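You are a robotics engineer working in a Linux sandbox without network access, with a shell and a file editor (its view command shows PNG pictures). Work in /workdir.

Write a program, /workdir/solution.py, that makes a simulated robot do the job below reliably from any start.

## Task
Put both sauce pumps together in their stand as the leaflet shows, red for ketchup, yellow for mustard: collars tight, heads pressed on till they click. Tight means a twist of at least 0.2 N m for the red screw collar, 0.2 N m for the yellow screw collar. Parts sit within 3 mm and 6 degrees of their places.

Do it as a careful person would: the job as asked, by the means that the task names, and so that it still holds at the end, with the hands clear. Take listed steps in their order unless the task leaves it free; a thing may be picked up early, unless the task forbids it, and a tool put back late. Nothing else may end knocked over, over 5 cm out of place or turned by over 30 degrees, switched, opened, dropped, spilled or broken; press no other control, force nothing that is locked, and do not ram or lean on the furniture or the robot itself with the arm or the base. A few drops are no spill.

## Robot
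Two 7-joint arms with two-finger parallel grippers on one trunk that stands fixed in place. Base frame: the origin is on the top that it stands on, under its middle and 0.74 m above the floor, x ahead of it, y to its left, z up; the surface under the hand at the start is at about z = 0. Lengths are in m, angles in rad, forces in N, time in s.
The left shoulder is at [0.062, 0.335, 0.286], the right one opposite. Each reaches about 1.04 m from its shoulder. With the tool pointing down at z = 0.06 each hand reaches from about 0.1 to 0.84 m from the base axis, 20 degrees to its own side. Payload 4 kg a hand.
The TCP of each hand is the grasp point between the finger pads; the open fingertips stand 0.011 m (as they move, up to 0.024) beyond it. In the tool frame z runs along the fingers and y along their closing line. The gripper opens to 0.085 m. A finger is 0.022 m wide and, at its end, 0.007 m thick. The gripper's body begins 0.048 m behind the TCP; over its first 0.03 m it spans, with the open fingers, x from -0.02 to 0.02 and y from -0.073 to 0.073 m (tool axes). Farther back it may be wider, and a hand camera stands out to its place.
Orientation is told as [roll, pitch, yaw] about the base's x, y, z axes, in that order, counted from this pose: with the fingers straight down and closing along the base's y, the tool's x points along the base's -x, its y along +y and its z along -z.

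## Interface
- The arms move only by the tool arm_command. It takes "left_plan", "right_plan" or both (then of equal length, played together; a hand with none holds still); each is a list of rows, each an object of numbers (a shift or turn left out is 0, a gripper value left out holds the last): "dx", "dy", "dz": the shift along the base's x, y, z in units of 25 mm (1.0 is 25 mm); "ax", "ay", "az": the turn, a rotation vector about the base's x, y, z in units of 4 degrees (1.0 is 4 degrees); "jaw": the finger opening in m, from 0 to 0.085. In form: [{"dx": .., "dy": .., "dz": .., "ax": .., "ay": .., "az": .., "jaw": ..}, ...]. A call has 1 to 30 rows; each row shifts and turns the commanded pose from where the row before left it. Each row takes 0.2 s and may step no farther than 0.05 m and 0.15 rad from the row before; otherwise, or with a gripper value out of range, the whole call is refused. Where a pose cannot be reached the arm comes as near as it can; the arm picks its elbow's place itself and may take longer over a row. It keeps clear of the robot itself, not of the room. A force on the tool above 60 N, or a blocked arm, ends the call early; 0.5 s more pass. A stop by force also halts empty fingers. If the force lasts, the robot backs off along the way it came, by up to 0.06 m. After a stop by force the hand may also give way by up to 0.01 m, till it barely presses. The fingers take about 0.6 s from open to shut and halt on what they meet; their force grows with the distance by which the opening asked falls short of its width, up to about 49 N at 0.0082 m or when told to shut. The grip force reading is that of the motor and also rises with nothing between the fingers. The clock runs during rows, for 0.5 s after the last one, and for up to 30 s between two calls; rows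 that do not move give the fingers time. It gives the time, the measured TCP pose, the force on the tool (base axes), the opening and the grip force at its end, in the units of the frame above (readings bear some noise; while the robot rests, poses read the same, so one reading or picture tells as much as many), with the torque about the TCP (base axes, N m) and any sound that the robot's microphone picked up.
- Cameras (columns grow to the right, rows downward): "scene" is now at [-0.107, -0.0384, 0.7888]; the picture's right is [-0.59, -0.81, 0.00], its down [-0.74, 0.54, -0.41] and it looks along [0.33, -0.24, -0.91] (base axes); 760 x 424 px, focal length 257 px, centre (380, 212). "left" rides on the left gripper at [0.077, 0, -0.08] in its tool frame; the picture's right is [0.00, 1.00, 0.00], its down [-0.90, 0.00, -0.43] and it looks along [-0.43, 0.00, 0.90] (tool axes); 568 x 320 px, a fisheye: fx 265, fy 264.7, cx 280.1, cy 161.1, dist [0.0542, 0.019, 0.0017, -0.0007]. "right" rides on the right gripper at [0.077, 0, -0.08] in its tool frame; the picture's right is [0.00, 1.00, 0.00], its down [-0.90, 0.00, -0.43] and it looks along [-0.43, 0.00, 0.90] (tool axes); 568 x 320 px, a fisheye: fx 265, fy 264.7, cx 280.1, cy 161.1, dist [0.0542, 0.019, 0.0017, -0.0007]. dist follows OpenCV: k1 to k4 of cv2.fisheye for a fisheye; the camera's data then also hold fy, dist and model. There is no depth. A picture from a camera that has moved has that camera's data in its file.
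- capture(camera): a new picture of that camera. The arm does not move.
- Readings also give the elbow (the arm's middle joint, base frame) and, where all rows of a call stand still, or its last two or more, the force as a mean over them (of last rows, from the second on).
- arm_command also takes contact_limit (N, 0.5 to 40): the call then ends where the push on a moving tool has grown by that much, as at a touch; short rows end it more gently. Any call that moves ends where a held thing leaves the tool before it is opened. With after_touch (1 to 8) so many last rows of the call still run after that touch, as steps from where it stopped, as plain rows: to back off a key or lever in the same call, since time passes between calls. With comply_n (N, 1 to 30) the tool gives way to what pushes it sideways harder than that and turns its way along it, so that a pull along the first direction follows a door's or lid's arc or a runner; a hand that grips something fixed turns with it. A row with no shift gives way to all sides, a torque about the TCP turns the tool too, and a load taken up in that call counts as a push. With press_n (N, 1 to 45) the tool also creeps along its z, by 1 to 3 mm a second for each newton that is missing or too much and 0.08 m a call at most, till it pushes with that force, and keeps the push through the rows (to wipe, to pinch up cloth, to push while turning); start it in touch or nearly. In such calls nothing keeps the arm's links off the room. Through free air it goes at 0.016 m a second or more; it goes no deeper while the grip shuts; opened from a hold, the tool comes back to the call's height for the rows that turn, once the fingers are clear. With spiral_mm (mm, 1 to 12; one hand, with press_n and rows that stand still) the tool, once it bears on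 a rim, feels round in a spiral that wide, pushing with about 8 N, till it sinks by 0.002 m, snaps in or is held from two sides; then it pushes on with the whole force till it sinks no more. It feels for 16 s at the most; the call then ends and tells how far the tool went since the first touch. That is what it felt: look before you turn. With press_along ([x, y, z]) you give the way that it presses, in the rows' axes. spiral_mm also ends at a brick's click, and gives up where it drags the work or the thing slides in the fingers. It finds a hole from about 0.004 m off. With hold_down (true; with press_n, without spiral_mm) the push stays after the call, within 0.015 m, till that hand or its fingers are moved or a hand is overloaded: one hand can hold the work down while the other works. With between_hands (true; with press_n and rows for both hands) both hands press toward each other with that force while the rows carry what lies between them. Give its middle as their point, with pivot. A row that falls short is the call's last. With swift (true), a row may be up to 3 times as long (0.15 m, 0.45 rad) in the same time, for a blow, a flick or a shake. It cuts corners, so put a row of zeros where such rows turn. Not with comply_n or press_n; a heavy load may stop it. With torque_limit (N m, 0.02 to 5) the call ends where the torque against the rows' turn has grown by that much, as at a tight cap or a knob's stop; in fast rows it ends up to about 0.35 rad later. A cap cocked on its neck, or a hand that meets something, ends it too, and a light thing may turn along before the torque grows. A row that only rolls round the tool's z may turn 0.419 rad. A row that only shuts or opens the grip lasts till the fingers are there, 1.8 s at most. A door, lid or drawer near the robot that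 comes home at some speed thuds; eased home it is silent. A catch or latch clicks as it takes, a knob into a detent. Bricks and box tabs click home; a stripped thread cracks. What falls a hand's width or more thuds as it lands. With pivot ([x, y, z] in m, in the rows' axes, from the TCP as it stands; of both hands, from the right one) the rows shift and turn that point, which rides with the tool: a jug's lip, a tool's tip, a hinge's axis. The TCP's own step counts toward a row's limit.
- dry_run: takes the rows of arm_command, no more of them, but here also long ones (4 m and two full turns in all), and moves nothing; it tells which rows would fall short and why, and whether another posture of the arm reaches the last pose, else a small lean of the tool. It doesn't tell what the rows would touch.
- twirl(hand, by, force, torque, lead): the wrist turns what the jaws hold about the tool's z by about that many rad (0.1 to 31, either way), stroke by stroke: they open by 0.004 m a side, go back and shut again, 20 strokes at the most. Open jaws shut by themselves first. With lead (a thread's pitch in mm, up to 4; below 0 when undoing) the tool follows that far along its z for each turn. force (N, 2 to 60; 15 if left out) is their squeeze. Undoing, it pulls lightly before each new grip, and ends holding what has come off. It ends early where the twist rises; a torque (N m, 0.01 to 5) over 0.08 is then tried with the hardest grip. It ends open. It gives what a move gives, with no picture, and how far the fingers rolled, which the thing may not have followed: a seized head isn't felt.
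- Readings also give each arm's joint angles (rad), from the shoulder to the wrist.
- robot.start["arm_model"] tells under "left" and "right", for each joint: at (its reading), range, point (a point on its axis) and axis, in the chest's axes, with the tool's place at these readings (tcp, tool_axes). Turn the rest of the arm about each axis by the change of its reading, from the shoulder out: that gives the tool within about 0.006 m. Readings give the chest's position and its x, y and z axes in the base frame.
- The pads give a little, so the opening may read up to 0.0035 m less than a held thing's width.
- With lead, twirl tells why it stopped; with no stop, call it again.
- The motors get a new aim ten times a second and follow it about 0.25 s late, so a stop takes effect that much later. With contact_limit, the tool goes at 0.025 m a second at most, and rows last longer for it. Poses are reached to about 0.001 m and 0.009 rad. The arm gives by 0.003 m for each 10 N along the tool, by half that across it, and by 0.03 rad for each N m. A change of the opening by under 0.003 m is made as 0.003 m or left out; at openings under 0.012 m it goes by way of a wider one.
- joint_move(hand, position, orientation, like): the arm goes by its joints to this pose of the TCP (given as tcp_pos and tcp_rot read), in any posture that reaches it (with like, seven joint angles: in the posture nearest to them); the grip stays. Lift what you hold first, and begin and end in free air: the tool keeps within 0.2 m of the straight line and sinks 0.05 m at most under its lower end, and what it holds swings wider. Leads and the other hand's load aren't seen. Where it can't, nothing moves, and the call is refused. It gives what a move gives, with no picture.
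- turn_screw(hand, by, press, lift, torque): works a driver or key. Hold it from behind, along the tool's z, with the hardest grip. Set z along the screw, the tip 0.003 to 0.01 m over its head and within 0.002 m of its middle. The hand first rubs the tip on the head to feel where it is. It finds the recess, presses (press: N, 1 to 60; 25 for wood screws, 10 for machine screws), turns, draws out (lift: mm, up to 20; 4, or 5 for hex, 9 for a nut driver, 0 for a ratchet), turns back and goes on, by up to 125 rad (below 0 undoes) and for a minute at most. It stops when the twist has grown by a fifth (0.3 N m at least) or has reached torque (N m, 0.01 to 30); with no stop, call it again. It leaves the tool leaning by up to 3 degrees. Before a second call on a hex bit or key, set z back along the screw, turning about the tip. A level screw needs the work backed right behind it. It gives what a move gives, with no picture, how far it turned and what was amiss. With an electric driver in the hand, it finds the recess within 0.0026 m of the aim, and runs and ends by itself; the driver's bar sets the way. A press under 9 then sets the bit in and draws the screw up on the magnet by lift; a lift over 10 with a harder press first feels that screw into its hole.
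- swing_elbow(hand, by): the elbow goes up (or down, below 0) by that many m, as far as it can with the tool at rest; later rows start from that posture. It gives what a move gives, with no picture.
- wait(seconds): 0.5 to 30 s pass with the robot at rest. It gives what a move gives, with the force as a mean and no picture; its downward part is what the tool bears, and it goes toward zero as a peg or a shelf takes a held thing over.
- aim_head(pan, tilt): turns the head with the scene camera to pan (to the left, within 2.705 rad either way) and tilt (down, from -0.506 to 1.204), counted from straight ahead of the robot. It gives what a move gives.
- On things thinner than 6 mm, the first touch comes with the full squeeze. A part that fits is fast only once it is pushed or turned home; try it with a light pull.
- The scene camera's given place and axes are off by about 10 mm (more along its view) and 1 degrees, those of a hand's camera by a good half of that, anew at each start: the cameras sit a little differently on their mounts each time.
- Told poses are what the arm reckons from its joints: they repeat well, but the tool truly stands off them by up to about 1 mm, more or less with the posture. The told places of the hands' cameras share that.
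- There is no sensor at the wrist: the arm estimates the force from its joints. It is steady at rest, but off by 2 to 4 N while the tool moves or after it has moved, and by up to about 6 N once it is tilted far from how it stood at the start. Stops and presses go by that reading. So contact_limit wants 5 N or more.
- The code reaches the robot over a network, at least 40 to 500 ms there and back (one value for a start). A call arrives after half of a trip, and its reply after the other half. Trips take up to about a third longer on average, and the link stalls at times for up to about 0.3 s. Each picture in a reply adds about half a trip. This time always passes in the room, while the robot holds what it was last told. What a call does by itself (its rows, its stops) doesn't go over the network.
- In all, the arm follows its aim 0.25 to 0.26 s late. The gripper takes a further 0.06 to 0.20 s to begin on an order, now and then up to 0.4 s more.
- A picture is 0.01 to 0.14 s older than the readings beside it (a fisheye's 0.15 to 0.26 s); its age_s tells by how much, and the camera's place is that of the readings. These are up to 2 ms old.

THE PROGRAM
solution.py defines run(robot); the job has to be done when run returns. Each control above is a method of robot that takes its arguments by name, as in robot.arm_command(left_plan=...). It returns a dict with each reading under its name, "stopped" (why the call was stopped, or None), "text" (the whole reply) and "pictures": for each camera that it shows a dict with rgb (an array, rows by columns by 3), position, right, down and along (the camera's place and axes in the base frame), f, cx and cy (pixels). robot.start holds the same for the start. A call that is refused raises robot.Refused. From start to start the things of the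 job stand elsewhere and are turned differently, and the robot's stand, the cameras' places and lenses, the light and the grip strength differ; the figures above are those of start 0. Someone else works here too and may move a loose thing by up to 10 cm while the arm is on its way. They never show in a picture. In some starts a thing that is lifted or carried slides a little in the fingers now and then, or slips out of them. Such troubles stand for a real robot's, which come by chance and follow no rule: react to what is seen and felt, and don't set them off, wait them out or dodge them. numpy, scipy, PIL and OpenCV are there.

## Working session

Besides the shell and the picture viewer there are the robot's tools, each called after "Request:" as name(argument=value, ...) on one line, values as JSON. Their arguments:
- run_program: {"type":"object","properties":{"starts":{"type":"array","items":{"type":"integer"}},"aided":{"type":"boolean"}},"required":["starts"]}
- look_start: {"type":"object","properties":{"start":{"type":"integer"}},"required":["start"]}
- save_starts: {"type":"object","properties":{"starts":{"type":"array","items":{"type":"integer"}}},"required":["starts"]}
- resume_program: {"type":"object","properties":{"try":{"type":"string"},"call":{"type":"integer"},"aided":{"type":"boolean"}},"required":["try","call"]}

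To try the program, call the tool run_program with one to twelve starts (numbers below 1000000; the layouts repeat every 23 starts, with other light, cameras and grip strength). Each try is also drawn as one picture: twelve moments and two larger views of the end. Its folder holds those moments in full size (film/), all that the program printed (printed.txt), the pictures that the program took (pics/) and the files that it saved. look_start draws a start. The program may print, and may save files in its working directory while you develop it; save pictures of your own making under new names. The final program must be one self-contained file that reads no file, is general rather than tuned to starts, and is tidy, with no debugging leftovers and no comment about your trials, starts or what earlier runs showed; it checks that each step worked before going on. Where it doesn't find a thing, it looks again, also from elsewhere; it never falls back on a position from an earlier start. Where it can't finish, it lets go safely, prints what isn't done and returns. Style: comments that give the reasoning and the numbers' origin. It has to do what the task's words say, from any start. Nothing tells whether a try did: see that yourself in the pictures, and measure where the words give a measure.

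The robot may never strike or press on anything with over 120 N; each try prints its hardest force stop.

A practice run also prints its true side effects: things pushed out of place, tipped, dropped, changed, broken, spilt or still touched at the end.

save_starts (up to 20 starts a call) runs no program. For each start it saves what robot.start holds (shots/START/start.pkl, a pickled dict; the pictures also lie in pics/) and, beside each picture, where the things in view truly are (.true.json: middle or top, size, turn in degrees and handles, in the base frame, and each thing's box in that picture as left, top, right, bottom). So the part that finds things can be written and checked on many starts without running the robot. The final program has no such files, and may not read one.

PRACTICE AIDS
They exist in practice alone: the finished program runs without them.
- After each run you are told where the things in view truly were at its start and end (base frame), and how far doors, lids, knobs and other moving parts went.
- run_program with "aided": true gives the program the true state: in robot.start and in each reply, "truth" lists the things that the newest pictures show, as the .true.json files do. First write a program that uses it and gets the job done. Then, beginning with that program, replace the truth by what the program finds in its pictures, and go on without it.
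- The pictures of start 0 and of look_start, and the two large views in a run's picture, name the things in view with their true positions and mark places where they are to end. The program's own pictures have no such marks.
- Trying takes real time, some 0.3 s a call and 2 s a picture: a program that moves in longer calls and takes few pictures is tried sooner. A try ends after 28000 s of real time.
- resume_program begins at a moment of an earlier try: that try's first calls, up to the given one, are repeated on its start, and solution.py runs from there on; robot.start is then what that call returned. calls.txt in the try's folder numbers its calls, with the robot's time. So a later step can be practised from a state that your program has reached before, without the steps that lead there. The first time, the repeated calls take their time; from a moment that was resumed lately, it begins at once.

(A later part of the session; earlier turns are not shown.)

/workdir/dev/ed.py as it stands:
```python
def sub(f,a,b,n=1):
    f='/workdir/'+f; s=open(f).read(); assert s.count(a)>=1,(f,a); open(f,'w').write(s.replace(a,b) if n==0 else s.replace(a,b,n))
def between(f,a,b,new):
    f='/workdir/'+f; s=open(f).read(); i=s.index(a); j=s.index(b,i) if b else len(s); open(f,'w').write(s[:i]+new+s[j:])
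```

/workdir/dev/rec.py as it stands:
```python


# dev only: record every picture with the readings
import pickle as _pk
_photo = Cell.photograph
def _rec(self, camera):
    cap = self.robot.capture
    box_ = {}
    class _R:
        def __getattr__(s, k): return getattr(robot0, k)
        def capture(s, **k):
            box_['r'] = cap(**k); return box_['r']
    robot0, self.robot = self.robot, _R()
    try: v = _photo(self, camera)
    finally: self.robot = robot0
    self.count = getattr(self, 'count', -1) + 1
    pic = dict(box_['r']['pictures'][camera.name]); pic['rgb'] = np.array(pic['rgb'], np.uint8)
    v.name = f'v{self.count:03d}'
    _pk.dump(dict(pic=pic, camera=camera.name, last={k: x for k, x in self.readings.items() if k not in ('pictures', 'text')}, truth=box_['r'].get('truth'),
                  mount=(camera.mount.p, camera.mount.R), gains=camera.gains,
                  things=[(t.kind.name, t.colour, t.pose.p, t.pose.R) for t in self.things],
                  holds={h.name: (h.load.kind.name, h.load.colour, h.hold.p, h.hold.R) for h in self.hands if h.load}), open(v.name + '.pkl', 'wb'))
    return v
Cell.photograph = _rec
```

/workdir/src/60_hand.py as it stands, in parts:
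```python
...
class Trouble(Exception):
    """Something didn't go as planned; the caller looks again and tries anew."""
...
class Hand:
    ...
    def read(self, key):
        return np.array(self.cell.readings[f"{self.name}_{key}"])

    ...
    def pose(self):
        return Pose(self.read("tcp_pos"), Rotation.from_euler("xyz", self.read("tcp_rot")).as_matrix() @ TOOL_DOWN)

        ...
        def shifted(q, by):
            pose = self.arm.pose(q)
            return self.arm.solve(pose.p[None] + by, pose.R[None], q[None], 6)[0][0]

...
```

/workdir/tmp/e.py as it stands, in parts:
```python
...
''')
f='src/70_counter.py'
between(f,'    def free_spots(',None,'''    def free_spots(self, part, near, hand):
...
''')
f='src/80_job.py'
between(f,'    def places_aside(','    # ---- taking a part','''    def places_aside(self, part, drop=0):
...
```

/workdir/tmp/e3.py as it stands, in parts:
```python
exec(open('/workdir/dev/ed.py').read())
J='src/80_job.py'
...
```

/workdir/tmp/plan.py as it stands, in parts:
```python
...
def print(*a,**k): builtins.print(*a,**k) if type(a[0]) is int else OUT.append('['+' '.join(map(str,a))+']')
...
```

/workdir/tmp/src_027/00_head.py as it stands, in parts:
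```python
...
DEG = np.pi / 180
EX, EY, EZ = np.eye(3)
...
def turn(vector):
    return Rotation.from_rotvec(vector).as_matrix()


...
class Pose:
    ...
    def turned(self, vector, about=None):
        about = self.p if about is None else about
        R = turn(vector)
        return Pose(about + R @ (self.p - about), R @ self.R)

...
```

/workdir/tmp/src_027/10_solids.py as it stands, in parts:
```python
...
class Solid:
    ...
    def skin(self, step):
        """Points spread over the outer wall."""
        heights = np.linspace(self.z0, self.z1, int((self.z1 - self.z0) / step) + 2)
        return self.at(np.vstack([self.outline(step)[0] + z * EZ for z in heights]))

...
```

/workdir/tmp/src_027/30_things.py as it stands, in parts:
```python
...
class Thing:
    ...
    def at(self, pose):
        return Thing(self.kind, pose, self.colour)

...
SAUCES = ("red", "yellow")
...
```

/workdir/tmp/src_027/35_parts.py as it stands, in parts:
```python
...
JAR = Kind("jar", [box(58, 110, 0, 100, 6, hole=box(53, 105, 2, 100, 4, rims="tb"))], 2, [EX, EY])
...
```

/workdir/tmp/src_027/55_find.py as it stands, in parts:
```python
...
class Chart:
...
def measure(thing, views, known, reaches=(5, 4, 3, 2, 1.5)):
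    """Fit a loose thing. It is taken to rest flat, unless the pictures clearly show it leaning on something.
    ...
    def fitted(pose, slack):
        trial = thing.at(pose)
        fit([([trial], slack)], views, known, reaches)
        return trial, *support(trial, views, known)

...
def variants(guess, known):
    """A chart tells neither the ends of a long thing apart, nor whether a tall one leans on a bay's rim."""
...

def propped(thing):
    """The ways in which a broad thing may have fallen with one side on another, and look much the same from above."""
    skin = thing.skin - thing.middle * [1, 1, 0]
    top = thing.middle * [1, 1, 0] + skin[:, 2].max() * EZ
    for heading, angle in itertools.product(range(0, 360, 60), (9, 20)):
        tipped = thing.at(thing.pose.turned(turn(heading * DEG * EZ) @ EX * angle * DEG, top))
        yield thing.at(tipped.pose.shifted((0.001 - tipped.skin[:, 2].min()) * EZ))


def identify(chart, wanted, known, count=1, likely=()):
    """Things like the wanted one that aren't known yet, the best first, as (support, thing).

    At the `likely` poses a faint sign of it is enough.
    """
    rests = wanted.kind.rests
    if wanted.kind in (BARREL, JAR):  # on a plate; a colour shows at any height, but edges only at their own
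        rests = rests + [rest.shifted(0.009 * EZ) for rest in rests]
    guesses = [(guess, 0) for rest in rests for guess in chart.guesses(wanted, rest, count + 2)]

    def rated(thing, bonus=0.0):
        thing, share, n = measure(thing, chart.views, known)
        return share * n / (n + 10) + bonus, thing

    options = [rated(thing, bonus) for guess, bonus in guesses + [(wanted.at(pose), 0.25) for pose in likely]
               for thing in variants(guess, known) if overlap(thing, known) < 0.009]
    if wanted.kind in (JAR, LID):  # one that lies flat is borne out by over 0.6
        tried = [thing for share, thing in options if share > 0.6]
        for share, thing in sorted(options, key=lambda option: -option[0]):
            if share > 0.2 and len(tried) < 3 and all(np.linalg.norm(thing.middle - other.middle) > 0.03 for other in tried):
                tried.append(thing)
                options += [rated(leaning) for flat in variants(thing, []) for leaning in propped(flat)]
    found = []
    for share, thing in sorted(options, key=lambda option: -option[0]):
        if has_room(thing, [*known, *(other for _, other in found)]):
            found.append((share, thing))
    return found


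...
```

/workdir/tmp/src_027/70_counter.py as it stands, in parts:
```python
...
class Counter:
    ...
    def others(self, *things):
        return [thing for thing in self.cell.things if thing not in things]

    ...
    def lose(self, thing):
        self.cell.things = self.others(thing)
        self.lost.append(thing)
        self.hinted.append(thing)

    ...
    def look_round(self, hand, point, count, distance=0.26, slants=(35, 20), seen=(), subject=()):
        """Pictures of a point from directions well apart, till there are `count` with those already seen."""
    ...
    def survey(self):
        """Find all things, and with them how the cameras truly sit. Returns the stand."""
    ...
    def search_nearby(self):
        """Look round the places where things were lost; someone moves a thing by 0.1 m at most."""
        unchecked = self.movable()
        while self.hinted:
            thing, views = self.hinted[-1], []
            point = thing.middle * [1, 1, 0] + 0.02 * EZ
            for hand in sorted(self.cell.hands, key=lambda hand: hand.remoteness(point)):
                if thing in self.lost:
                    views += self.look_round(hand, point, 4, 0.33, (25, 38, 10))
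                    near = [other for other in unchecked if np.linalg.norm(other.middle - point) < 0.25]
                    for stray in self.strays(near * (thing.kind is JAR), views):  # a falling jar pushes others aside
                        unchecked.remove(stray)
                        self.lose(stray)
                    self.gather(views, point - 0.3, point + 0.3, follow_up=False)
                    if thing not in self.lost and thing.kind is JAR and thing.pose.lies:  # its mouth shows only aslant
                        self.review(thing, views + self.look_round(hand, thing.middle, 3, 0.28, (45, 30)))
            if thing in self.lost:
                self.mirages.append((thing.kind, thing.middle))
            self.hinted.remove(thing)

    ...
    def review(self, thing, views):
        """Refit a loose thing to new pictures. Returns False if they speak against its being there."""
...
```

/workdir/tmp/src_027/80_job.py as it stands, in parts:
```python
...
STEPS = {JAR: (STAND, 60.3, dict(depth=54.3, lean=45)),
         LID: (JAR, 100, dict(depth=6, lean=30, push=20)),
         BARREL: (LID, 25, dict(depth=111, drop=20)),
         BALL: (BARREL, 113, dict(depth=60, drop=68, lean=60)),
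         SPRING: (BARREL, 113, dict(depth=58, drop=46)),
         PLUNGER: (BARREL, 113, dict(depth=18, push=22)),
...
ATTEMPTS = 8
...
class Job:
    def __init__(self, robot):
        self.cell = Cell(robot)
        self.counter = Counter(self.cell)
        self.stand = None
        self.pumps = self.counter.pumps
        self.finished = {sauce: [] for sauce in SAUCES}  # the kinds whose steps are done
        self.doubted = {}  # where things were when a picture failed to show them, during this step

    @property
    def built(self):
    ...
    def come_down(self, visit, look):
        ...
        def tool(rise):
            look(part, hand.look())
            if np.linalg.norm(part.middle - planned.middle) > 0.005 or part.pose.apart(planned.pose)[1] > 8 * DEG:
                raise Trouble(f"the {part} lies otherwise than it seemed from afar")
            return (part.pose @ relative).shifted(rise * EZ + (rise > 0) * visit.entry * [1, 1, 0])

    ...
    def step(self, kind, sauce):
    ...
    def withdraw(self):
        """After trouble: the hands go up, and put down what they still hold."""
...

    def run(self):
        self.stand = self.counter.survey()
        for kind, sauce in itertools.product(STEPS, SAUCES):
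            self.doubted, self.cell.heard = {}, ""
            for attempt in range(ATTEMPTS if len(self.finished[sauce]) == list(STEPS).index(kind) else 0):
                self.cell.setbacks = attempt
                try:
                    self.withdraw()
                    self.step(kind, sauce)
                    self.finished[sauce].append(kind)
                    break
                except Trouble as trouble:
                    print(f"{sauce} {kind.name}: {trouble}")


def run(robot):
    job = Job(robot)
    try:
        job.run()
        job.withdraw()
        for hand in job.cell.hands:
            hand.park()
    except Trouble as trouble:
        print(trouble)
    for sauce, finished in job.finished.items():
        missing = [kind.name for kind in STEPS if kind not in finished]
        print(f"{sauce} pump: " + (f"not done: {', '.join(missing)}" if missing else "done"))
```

```bash
cd /workdir && cat > tmp/e1.py <<'E'
exec(open('/workdir/dev/ed.py').read())
between('src/55_find.py','def propped(thing):','def identify(chart','''def fallen(thing):
    """The ways in which a broad thing may lie, flat or with one side on another, and look much the same from above."""
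    for flat in variants(thing, []):
        yield flat
        top = flat.middle * [1, 1, 0] + flat.skin[:, 2].max() * EZ
        for heading, angle in itertools.product(range(0, 360, 60), (9, 20)):
            tipped = flat.at(flat.pose.turned(turn(heading * DEG * EZ) @ EX * angle * DEG, top))
            yield flat.at(tipped.pose.shifted((0.001 - tipped.skin[:, 2].min()) * EZ))


''')
sub('src/55_find.py','''                options += [rated(leaning) for flat in variants(thing, []) for leaning in propped(flat)]''','''                options += map(rated, fallen(thing))''')
sub('src/70_counter.py','''                    if thing not in self.lost and thing.kind is JAR and thing.pose.lies:  # its mouth shows only aslant
                        self.review(thing, views + self.look_round(hand, thing.middle, 3, 0.28, (45, 30)))
''','''                    if thing not in self.lost and thing.kind is JAR and thing.pose.lies:  # its mouth shows only aslant
                        views += self.look_round(hand, thing.middle, 3, 0.28, (45, 30))
                        fits = [measure(way, views, self.others(thing)) for way in (thing, *fallen(thing))]
                        thing.pose = max(fits, key=lambda fitted: fitted[1])[0].pose
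''')
sub('src/80_job.py','''                raise Trouble(f"the {part} lies otherwise than it seemed from afar")''','''                if part in self.surprising:  # single pictures disagree about it, so it needs a look from all round
                    self.counter.lose(part)
                self.surprising ^= {part}
                raise Trouble(f"the {part} lies otherwise than it seemed from afar")''')
sub('src/80_job.py','''        self.doubted = {}  # where things were when a picture failed to show them, during this step
''','''        self.doubted = {}  # where things were when a picture failed to show them, during this step
        self.surprising = set()  # the parts that a close picture has placed elsewhere, during this step
''')
between('src/80_job.py','''    def run(self):
        self.stand''','''def run(robot)''','''    def try_step(self, kind, sauce):
        self.doubted, self.surprising, self.cell.heard = {}, set(), ""
        for self.cell.setbacks in range(ATTEMPTS):
            try:
                self.withdraw()
                self.step(kind, sauce)
                return self.finished[sauce].append(kind)
            except Trouble as trouble:
                print(f"{sauce} {kind.name}: {trouble}")

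    def run(self):
        """Each step for both pumps. One that fails gets a second turn, since the other may have cleared its way."""
        self.stand = self.counter.survey()
        for number, kind in enumerate(STEPS):
            for sauce in 2 * SAUCES:
                if len(self.finished[sauce]) == number:
                    self.try_step(kind, sauce)


''')
E
python tmp/e1.py; for s in 198 199 202 204; do echo "=== $s"; cut -c1-170 runs/027_start$s/log.txt | grep -v "review\|load\|host\|refused\|   push\|as was asked" | grep -B3 -A7 "TROUBLE [^j]" | head -64; done
```

```text
=== 198
271s #136 v35   inspect jar [-0.6 -0.9 -0.8][-0.1 0.2 -0.1] 
273s #137 v35 ===== yellow jar cpu 100
273s #137 v35  take jar right [668 -246 50] lean 15 cost 1 grip 5 open 78
295s #145 v37 TROUBLE the jar is not where it was
298s #146 v37 ===== yellow jar cpu 102
315s #158 v41 gather 1 wanted; lost | jar [601 -294 50] 0
315s #158 v41  take jar right [601 -294 50] lean 0 cost 2 grip 4 open 78
344s #174 v45  taken, gap [58.1]
344s #174 v45  leave jar at stand [387 37 6] lean 0 drop 0
371s #191 v47   tip_in True to [0.4 0.7 0.1] [0.1 -0.1 -0.1] F [0.3 0.1 -0.1] M [-0.21 0.20 0.05]
384s #200 v49   inspect jar [-0.4 -0.5 -1.0][0.1 -0.3 -0.2] 
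--
447s #242 v57   inspect red lid [-0.5 -0.4 0.6][-0.0 0.2 0.4] 
448s #243 v57 ===== yellow lid cpu 118
448s #243 v57  take barrel right [428 11 63] lean 0 cost 0 grip 0 open 54
482s #246 v58 TROUBLE the barrel is not where it was
482s #246 v58 ===== yellow lid cpu 157
502s #258 v62 gather 1 wanted; lost | barrel [479 60 19] 86
502s #258 v62  take yellow lid right [218 360 13] lean 15 cost 5 grip 4 open 56
549s #276 v66  taken, gap [35.1]
549s #276 v66  leave yellow lid at jar [388 37 100] lean 15 drop 0
572s #293 v68   tip_in True to [1.4 -0.1 -1.0] [0.2 0.2 0.1] F [-4.1 -3.3 20.8] M [-0.29 0.43 0.07]
585s #302 v70   inspect yellow lid [-1.0 0.3 0.1][0.1 0.7 0.1] 
587s #303 v70 ===== red barrel cpu 183
587s #303 v70  take barrel left [479 60 19] lean 41 cost 106 grip 9 open 54
641s #314 v72 TROUBLE the barrel lies otherwise than it seemed from afar
645s #315 v72 ===== red barrel cpu 246
645s #315 v72  take barrel left [481 60 15] lean 41 cost 5 grip 9 open 54
648s #318 v73 TROUBLE the spring is not where it was
650s #319 v73 ===== red barrel cpu 247
669s #331 v77 gather 1 wanted; lost | spring [490 95 20] 0
669s #331 v77  take barrel left [481 60 15] lean 45 cost 9 grip 11 open 54
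695s #347 v81  taken, gap [33.5]
695s #347 v81  leave barrel at red lid [463 -36 14] lean 45 drop 6
722s #360 v83   lower True from [0.3 -0.1 108.7][-0.2 0.0 -0.0] M[-0.23 0.01 0.09] to [0.1 0.2 1.1] F [2.0 -0.3 1.1]
734s #369 v85   inspect barrel [0.3 0.4 -0.1][0.6 -0.5 79.8] 
--
942s #516 v114 ===== yellow spring cpu 262
942s #516 v114  take spring right [498 -223 20] lean 0 cost 0 grip 1 open 38
963s #530 v117     arm_command {} STOP stopped in row 6 (right hand): the held thing left the tool HEARD None [1.2 -0.5 -1.0]
963s #530 v117 TROUBLE the spring slipped out of the fingers
966s #532 v117 ===== yellow spring cpu 265
986s #545 v121 gather 1 wanted; lost | spring [516 -240 20] 0
986s #545 v121  take spring right [516 -240 20] lean 0 cost 1 grip 1 open 38
1007s #561 v125  taken, gap [17.5]
1007s #561 v125  leave spring at barrel [388 37 69] lean 0 drop 32
1023s #571 v127   lower True from [-0.3 0.4 31.9][0.1 0.1 -0.0] M[-0.16 0.04 0.09] to [0.1 -0.0 0.4] F [0.2 0.4 0.4]
1033s #578 v128   in bore spring
=== 199
569s #338 v73 ===== yellow barrel cpu 118
569s #338 v73  take barrel right [824 -167 56] lean 30 cost 3 grip 5 open 54
594s #352 v76     arm_command {} STOP stopped in row 3 (right hand): the held thing left the tool HEARD None [-1.3 -2.8 4.3]
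594s #352 v76 TROUBLE the barrel slipped out of the fingers
596s #354 v76 ===== yellow barrel cpu 126
617s #367 v80 gather 1 wanted; lost | barrel [781 -229 13] 86
617s #367 v80  take barrel right [781 -229 13] lean 56 cost 9 grip 5 open 54
645s #385 v84  taken, gap [33.6]
645s #385 v84  leave barrel at yellow lid [458 -33 14] lean 30 drop 5
670s #397 v86   lower True from [-0.3 0.2 109.7][-0.0 0.1 0.2] M[0.19 0.06 -0.04] to [0.3 -0.3 1.3] F [-0.5 1.7 2.9]
682s #406 v88   inspect barrel [0.0 0.5 -0.9][0.0 -0.2 -178.2] 
--
815s #507 v109 ===== yellow spring cpu 142
815s #507 v109  take spring right [243 -17 20] lean 0 cost 0 grip 1 open 38
834s #521 v112     arm_command {} STOP stopped in row 7 (right hand): the held thing left the tool HEARD thud [-0.3 -0.3 -0.2]
834s #521 v112 TROUBLE the spring slipped out of the fingers
837s #523 v112 ===== yellow spring cpu 144
853s #536 v116 gather 1 wanted; lost | spring [387 11 10] 88
853s #536 v116  take spring right [387 11 10] lean 32 cost 4 grip 16 open 38
861s #539 v117 TROUBLE the spring is not where it was
863s #540 v117 ===== yellow spring cpu 147
884s #552 v121 gather 1 wanted; lost | spring [387 11 10] 87
884s #552 v121  take spring right [387 11 10] lean 18 cost 5 grip 21 open 38
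907s #568 v125  taken, gap [18.5]
907s #568 v125  leave spring at barrel [457 -33 69] lean 75 drop 31
940s #581 v127     arm_command {'press_n': 10, 'press_along': [0, 0, -1], 'spiral_mm': 4.0} STOP stopped in row 3 (right hand): it sank and bears again, or is held from t
952s #583 v127     arm_command {'press_n': 10, 'press_along': [0, 0, -1], 'spiral_mm': 4.0} STOP stopped in row 3 (right hand): it sank and bears again, or is held from t
=== 202
175s #92 v27 gather 2 wanted; lost | spring [512 11 15] 90 | spring [788 -89 20] 0
175s #92 v27 survey stand [494.3 -71.1 -0.1][-0.0 0.1 135.0] mounts [-0.3 0.1 -1.5][-0.3 0.1 -1.0] [0.1 3.7 -1.8][0.7 -0.3 0.5] lost
176s #93 v27 ===== red jar cpu 97
176s #93 v27 TROUBLE no hand can move the spring
176s #93 v27 ===== red jar cpu 100
196s #105 v31 gather 1 wanted; lost | spring [481 -34 26] 0
196s #105 v31  take spring left [481 -34 26] lean 15 cost 4 grip 4 open 38
219s #121 v35  taken, gap [18.5]
219s #121 v35  leave spring at spring [580 40 0] lean 15 drop 0
230s #130 v37   lower True from [-0.5 -0.1 4.8][-0.1 0.0 -0.0] M[-0.09 0.05 0.04] to [0.9 -0.2 -0.0] F [-0.7 0.5 0.6]
234s #133 v37  take jar left [364 297 50] lean 0 cost 0 grip 2 open 78
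262s #151 v41  taken, gap [58.1]
262s #151 v41  leave jar at stand [531 -108 6] lean 0 drop 0
264s #152 v41     joint_move {'hand': 'left'} STOP stopped (left hand): the held thing left the tool HEARD thud [0.0 1.9 -0.6]
264s #152 v41 TROUBLE the jar slipped out of the fingers
265s #153 v41 ===== red jar cpu 106
286s #166 v45 gather 1 wanted; lost | jar [390 202 34] 86
305s #175 v48  take jar left [390 202 34] lean 41 cost 10 grip 30 open 22
328s #194 v52  taken, gap [3.0]
328s #194 v52  leave jar at stand [531 -108 6] lean 45 drop 0
356s #212 v54   tip_in True to [-0.6 0.4 -0.9] [0.1 -0.0 -0.0] F [-2.0 -2.1 -1.5] M [0.41 -0.08 0.62]
366s #221 v56   inspect jar [1.3 -0.3 -1.1][0.4 -0.6 -0.1] 
--
1415s #888 v192   inspect red head [-0.8 0.2 -0.8][-1.6 -0.3 -0.2] 
1415s #888 v192 ===== yellow head cpu 208
1415s #888 v192  take yellow head left [565 122 15] lean 0 cost 0 grip 0 open 56
1433s #895 v194 TROUBLE the yellow head is not where it was
1437s #896 v194 ===== yellow head cpu 214
1453s #908 v198 gather 1 wanted; lost | yellow head [504 137 15] 0
1453s #908 v198  take yellow head left [504 137 15] lean 0 cost 0 grip 0 open 56
1474s #924 v202  taken, gap [35.2]
1474s #924 v202  leave yellow head at yellow plunger [458 -35 163] lean 0 drop 0
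1511s #938 v204     arm_command {'press_n': 27, 'press_along': [0, 0, -1]} STOP None HEARD snap [-2.5 3.0 22.1]
1512s #939 v204   lower True from [-0.7 0.0 16.3][0.2 0.0 -0.3] M[-0.05 -0.21 0.05] to [0.0 0.4 -0.1] F [-3.4 3.3 22.4]
=== 204
369s #174 v39  taken, gap [58.0]
369s #174 v39  leave jar at jar [360 -140 0] lean 60 drop 0
383s #181 v39     joint_move {'hand': 'right'} STOP stopped (right hand): the held thing left the tool HEARD thud [1.4 -0.6 -0.3]
383s #181 v39 TROUBLE the jar slipped out of the fingers
385s #182 v39 ===== yellow jar cpu 123
408s #197 v43 gather 1 wanted; lost | jar [323 -184 29] 90
440s #208 v46  take jar left [323 -184 29] lean 30 cost 15 grip 31 open 12
484s #225 v48 TROUBLE the fingers met something on their way to the jar
488s #226 v48 ===== yellow jar cpu 143
488s #226 v48  take jar left [326 -183 29] lean 30 cost 18 grip 31 open 12
517s #245 v52  taken, gap [2.8]
517s #245 v52  leave jar at jar [160 40 0] lean 60 drop 0
539s #259 v54   lower True from [-0.2 -0.8 4.7][0.0 0.2 -0.1] M[0.14 0.21 0.48] to [-0.3 0.4 -0.6] F [-1.0 0.9 -2.3]
544s #262 v54  take jar left [160 40 50] lean 0 cost 2 grip 2 open 78
573s #279 v58  taken, gap [58.0]
--
632s #309 v62   inspect jar [-0.6 1.3 -0.9][0.8 -0.4 180.0] 
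635s #310 v62 ===== red lid cpu 160
635s #310 v62  take red lid left [1035 204 13] lean 60 cost 10 grip 15 open 56
647s #318 v64 TROUBLE the red lid lies otherwise than it seemed from afar
652s #319 v64 ===== red lid cpu 162
652s #319 v64  take red lid left [1030 203 13] lean 60 cost 11 grip 15 open 56
672s #333 v67     arm_command {} STOP stopped in row 5 (left hand): the held thing left the tool HEARD None [2.8 0.1 -0.2]
672s #333 v67 TROUBLE the red lid slipped out of the fingers
676s #335 v67 ===== red lid cpu 162
697s #349 v71 gather 1 wanted; lost | red lid [1033 215 12] 0
697s #349 v71  take red lid left [1033 215 12] lean 60 cost 11 grip 15 open 56
720s #365 v75  taken, gap [35.7]
720s #365 v75  leave red lid at lid [220 -20 0] lean 60 drop 0
742s #377 v77   lower True from [-0.1 -0.0 5.5][-0.1 0.3 0.1] M[0.34 -0.23 0.49] to [-0.1 -0.4 1.2] F [-0.6 1.4 6.2]
748s #380 v77  take red lid left [220 -20 13] lean 0 cost 0 grip 1 open 56
--
1243s #691 v137 ===== red plunger cpu 208
1243s #691 v137  take red plunger left [728 287 33] lean 0 cost 0 grip 0 open 30
1270s #707 v140     arm_command {} STOP stopped in row 4 (left hand): the held thing left the tool HEARD None [0.0 0.3 -1.2]
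1270s #707 v140 TROUBLE the red plunger slipped out of the fingers
1273s #709 v140 ===== red plunger cpu 209
1292s #722 v144 gather 1 wanted; lost | red plunger [729 285 33] 0
1292s #722 v144  take red plunger left [729 285 33] lean 0 cost 0 grip 0 open 30
1314s #736 v147     arm_command {} STOP stopped in row 5 (left hand): the held thing left the tool HEARD None [0.0 1.1 -0.6]
1314s #736 v147 TROUBLE the red plunger slipped out of the fingers
1317s #738 v147 ===== red plunger cpu 213
1341s #751 v151 gather 1 wanted; lost | red plunger [691 305 8] 94
1341s #751 v151  take red plunger left [691 305 8] lean 34 cost 4 grip 17 open 30
1366s #767 v155  taken, gap [10.8]
1366s #767 v155  leave red plunger at barrel [602 149 109] lean 60 drop 0
1376s #775 v155  leave red plunger at plunger [480 -0 0] lean 60 drop 0
1395s #787 v157   lower True from [0.4 0.3 4.4][0.2 -0.0 0.2] M[0.08 -0.16 -0.24] to [-0.4 -0.0 -0.9] F [-0.2 0.8 -2.1]
```

```bash
cd /workdir && ls && wc -l src/*.py && cat dev/build.sh
```

```text
__pycache__
dev
log.txt
pics
runs
shots
solution.py
src
start0
tmp
   110 src/00_head.py
   140 src/10_solids.py
   100 src/20_view.py
    84 src/30_things.py
    49 src/35_parts.py
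   145 src/40_arm.py
   155 src/50_fit.py
   302 src/55_find.py
   305 src/60_hand.py
   362 src/65_plan.py
   223 src/70_counter.py
   605 src/80_job.py
  2580 total
#!/bin/bash
# build.sh [final]  -> solution.py with (or without) the dev recorder and log
cd /workdir; if [ "$1" = final ]; then cat src/*.py > solution.py; else cat src/*.py dev/rec.py dev/log.py $2 > solution.py; fi; python3 -m py_compile solution.py && wc -l solution.py
```

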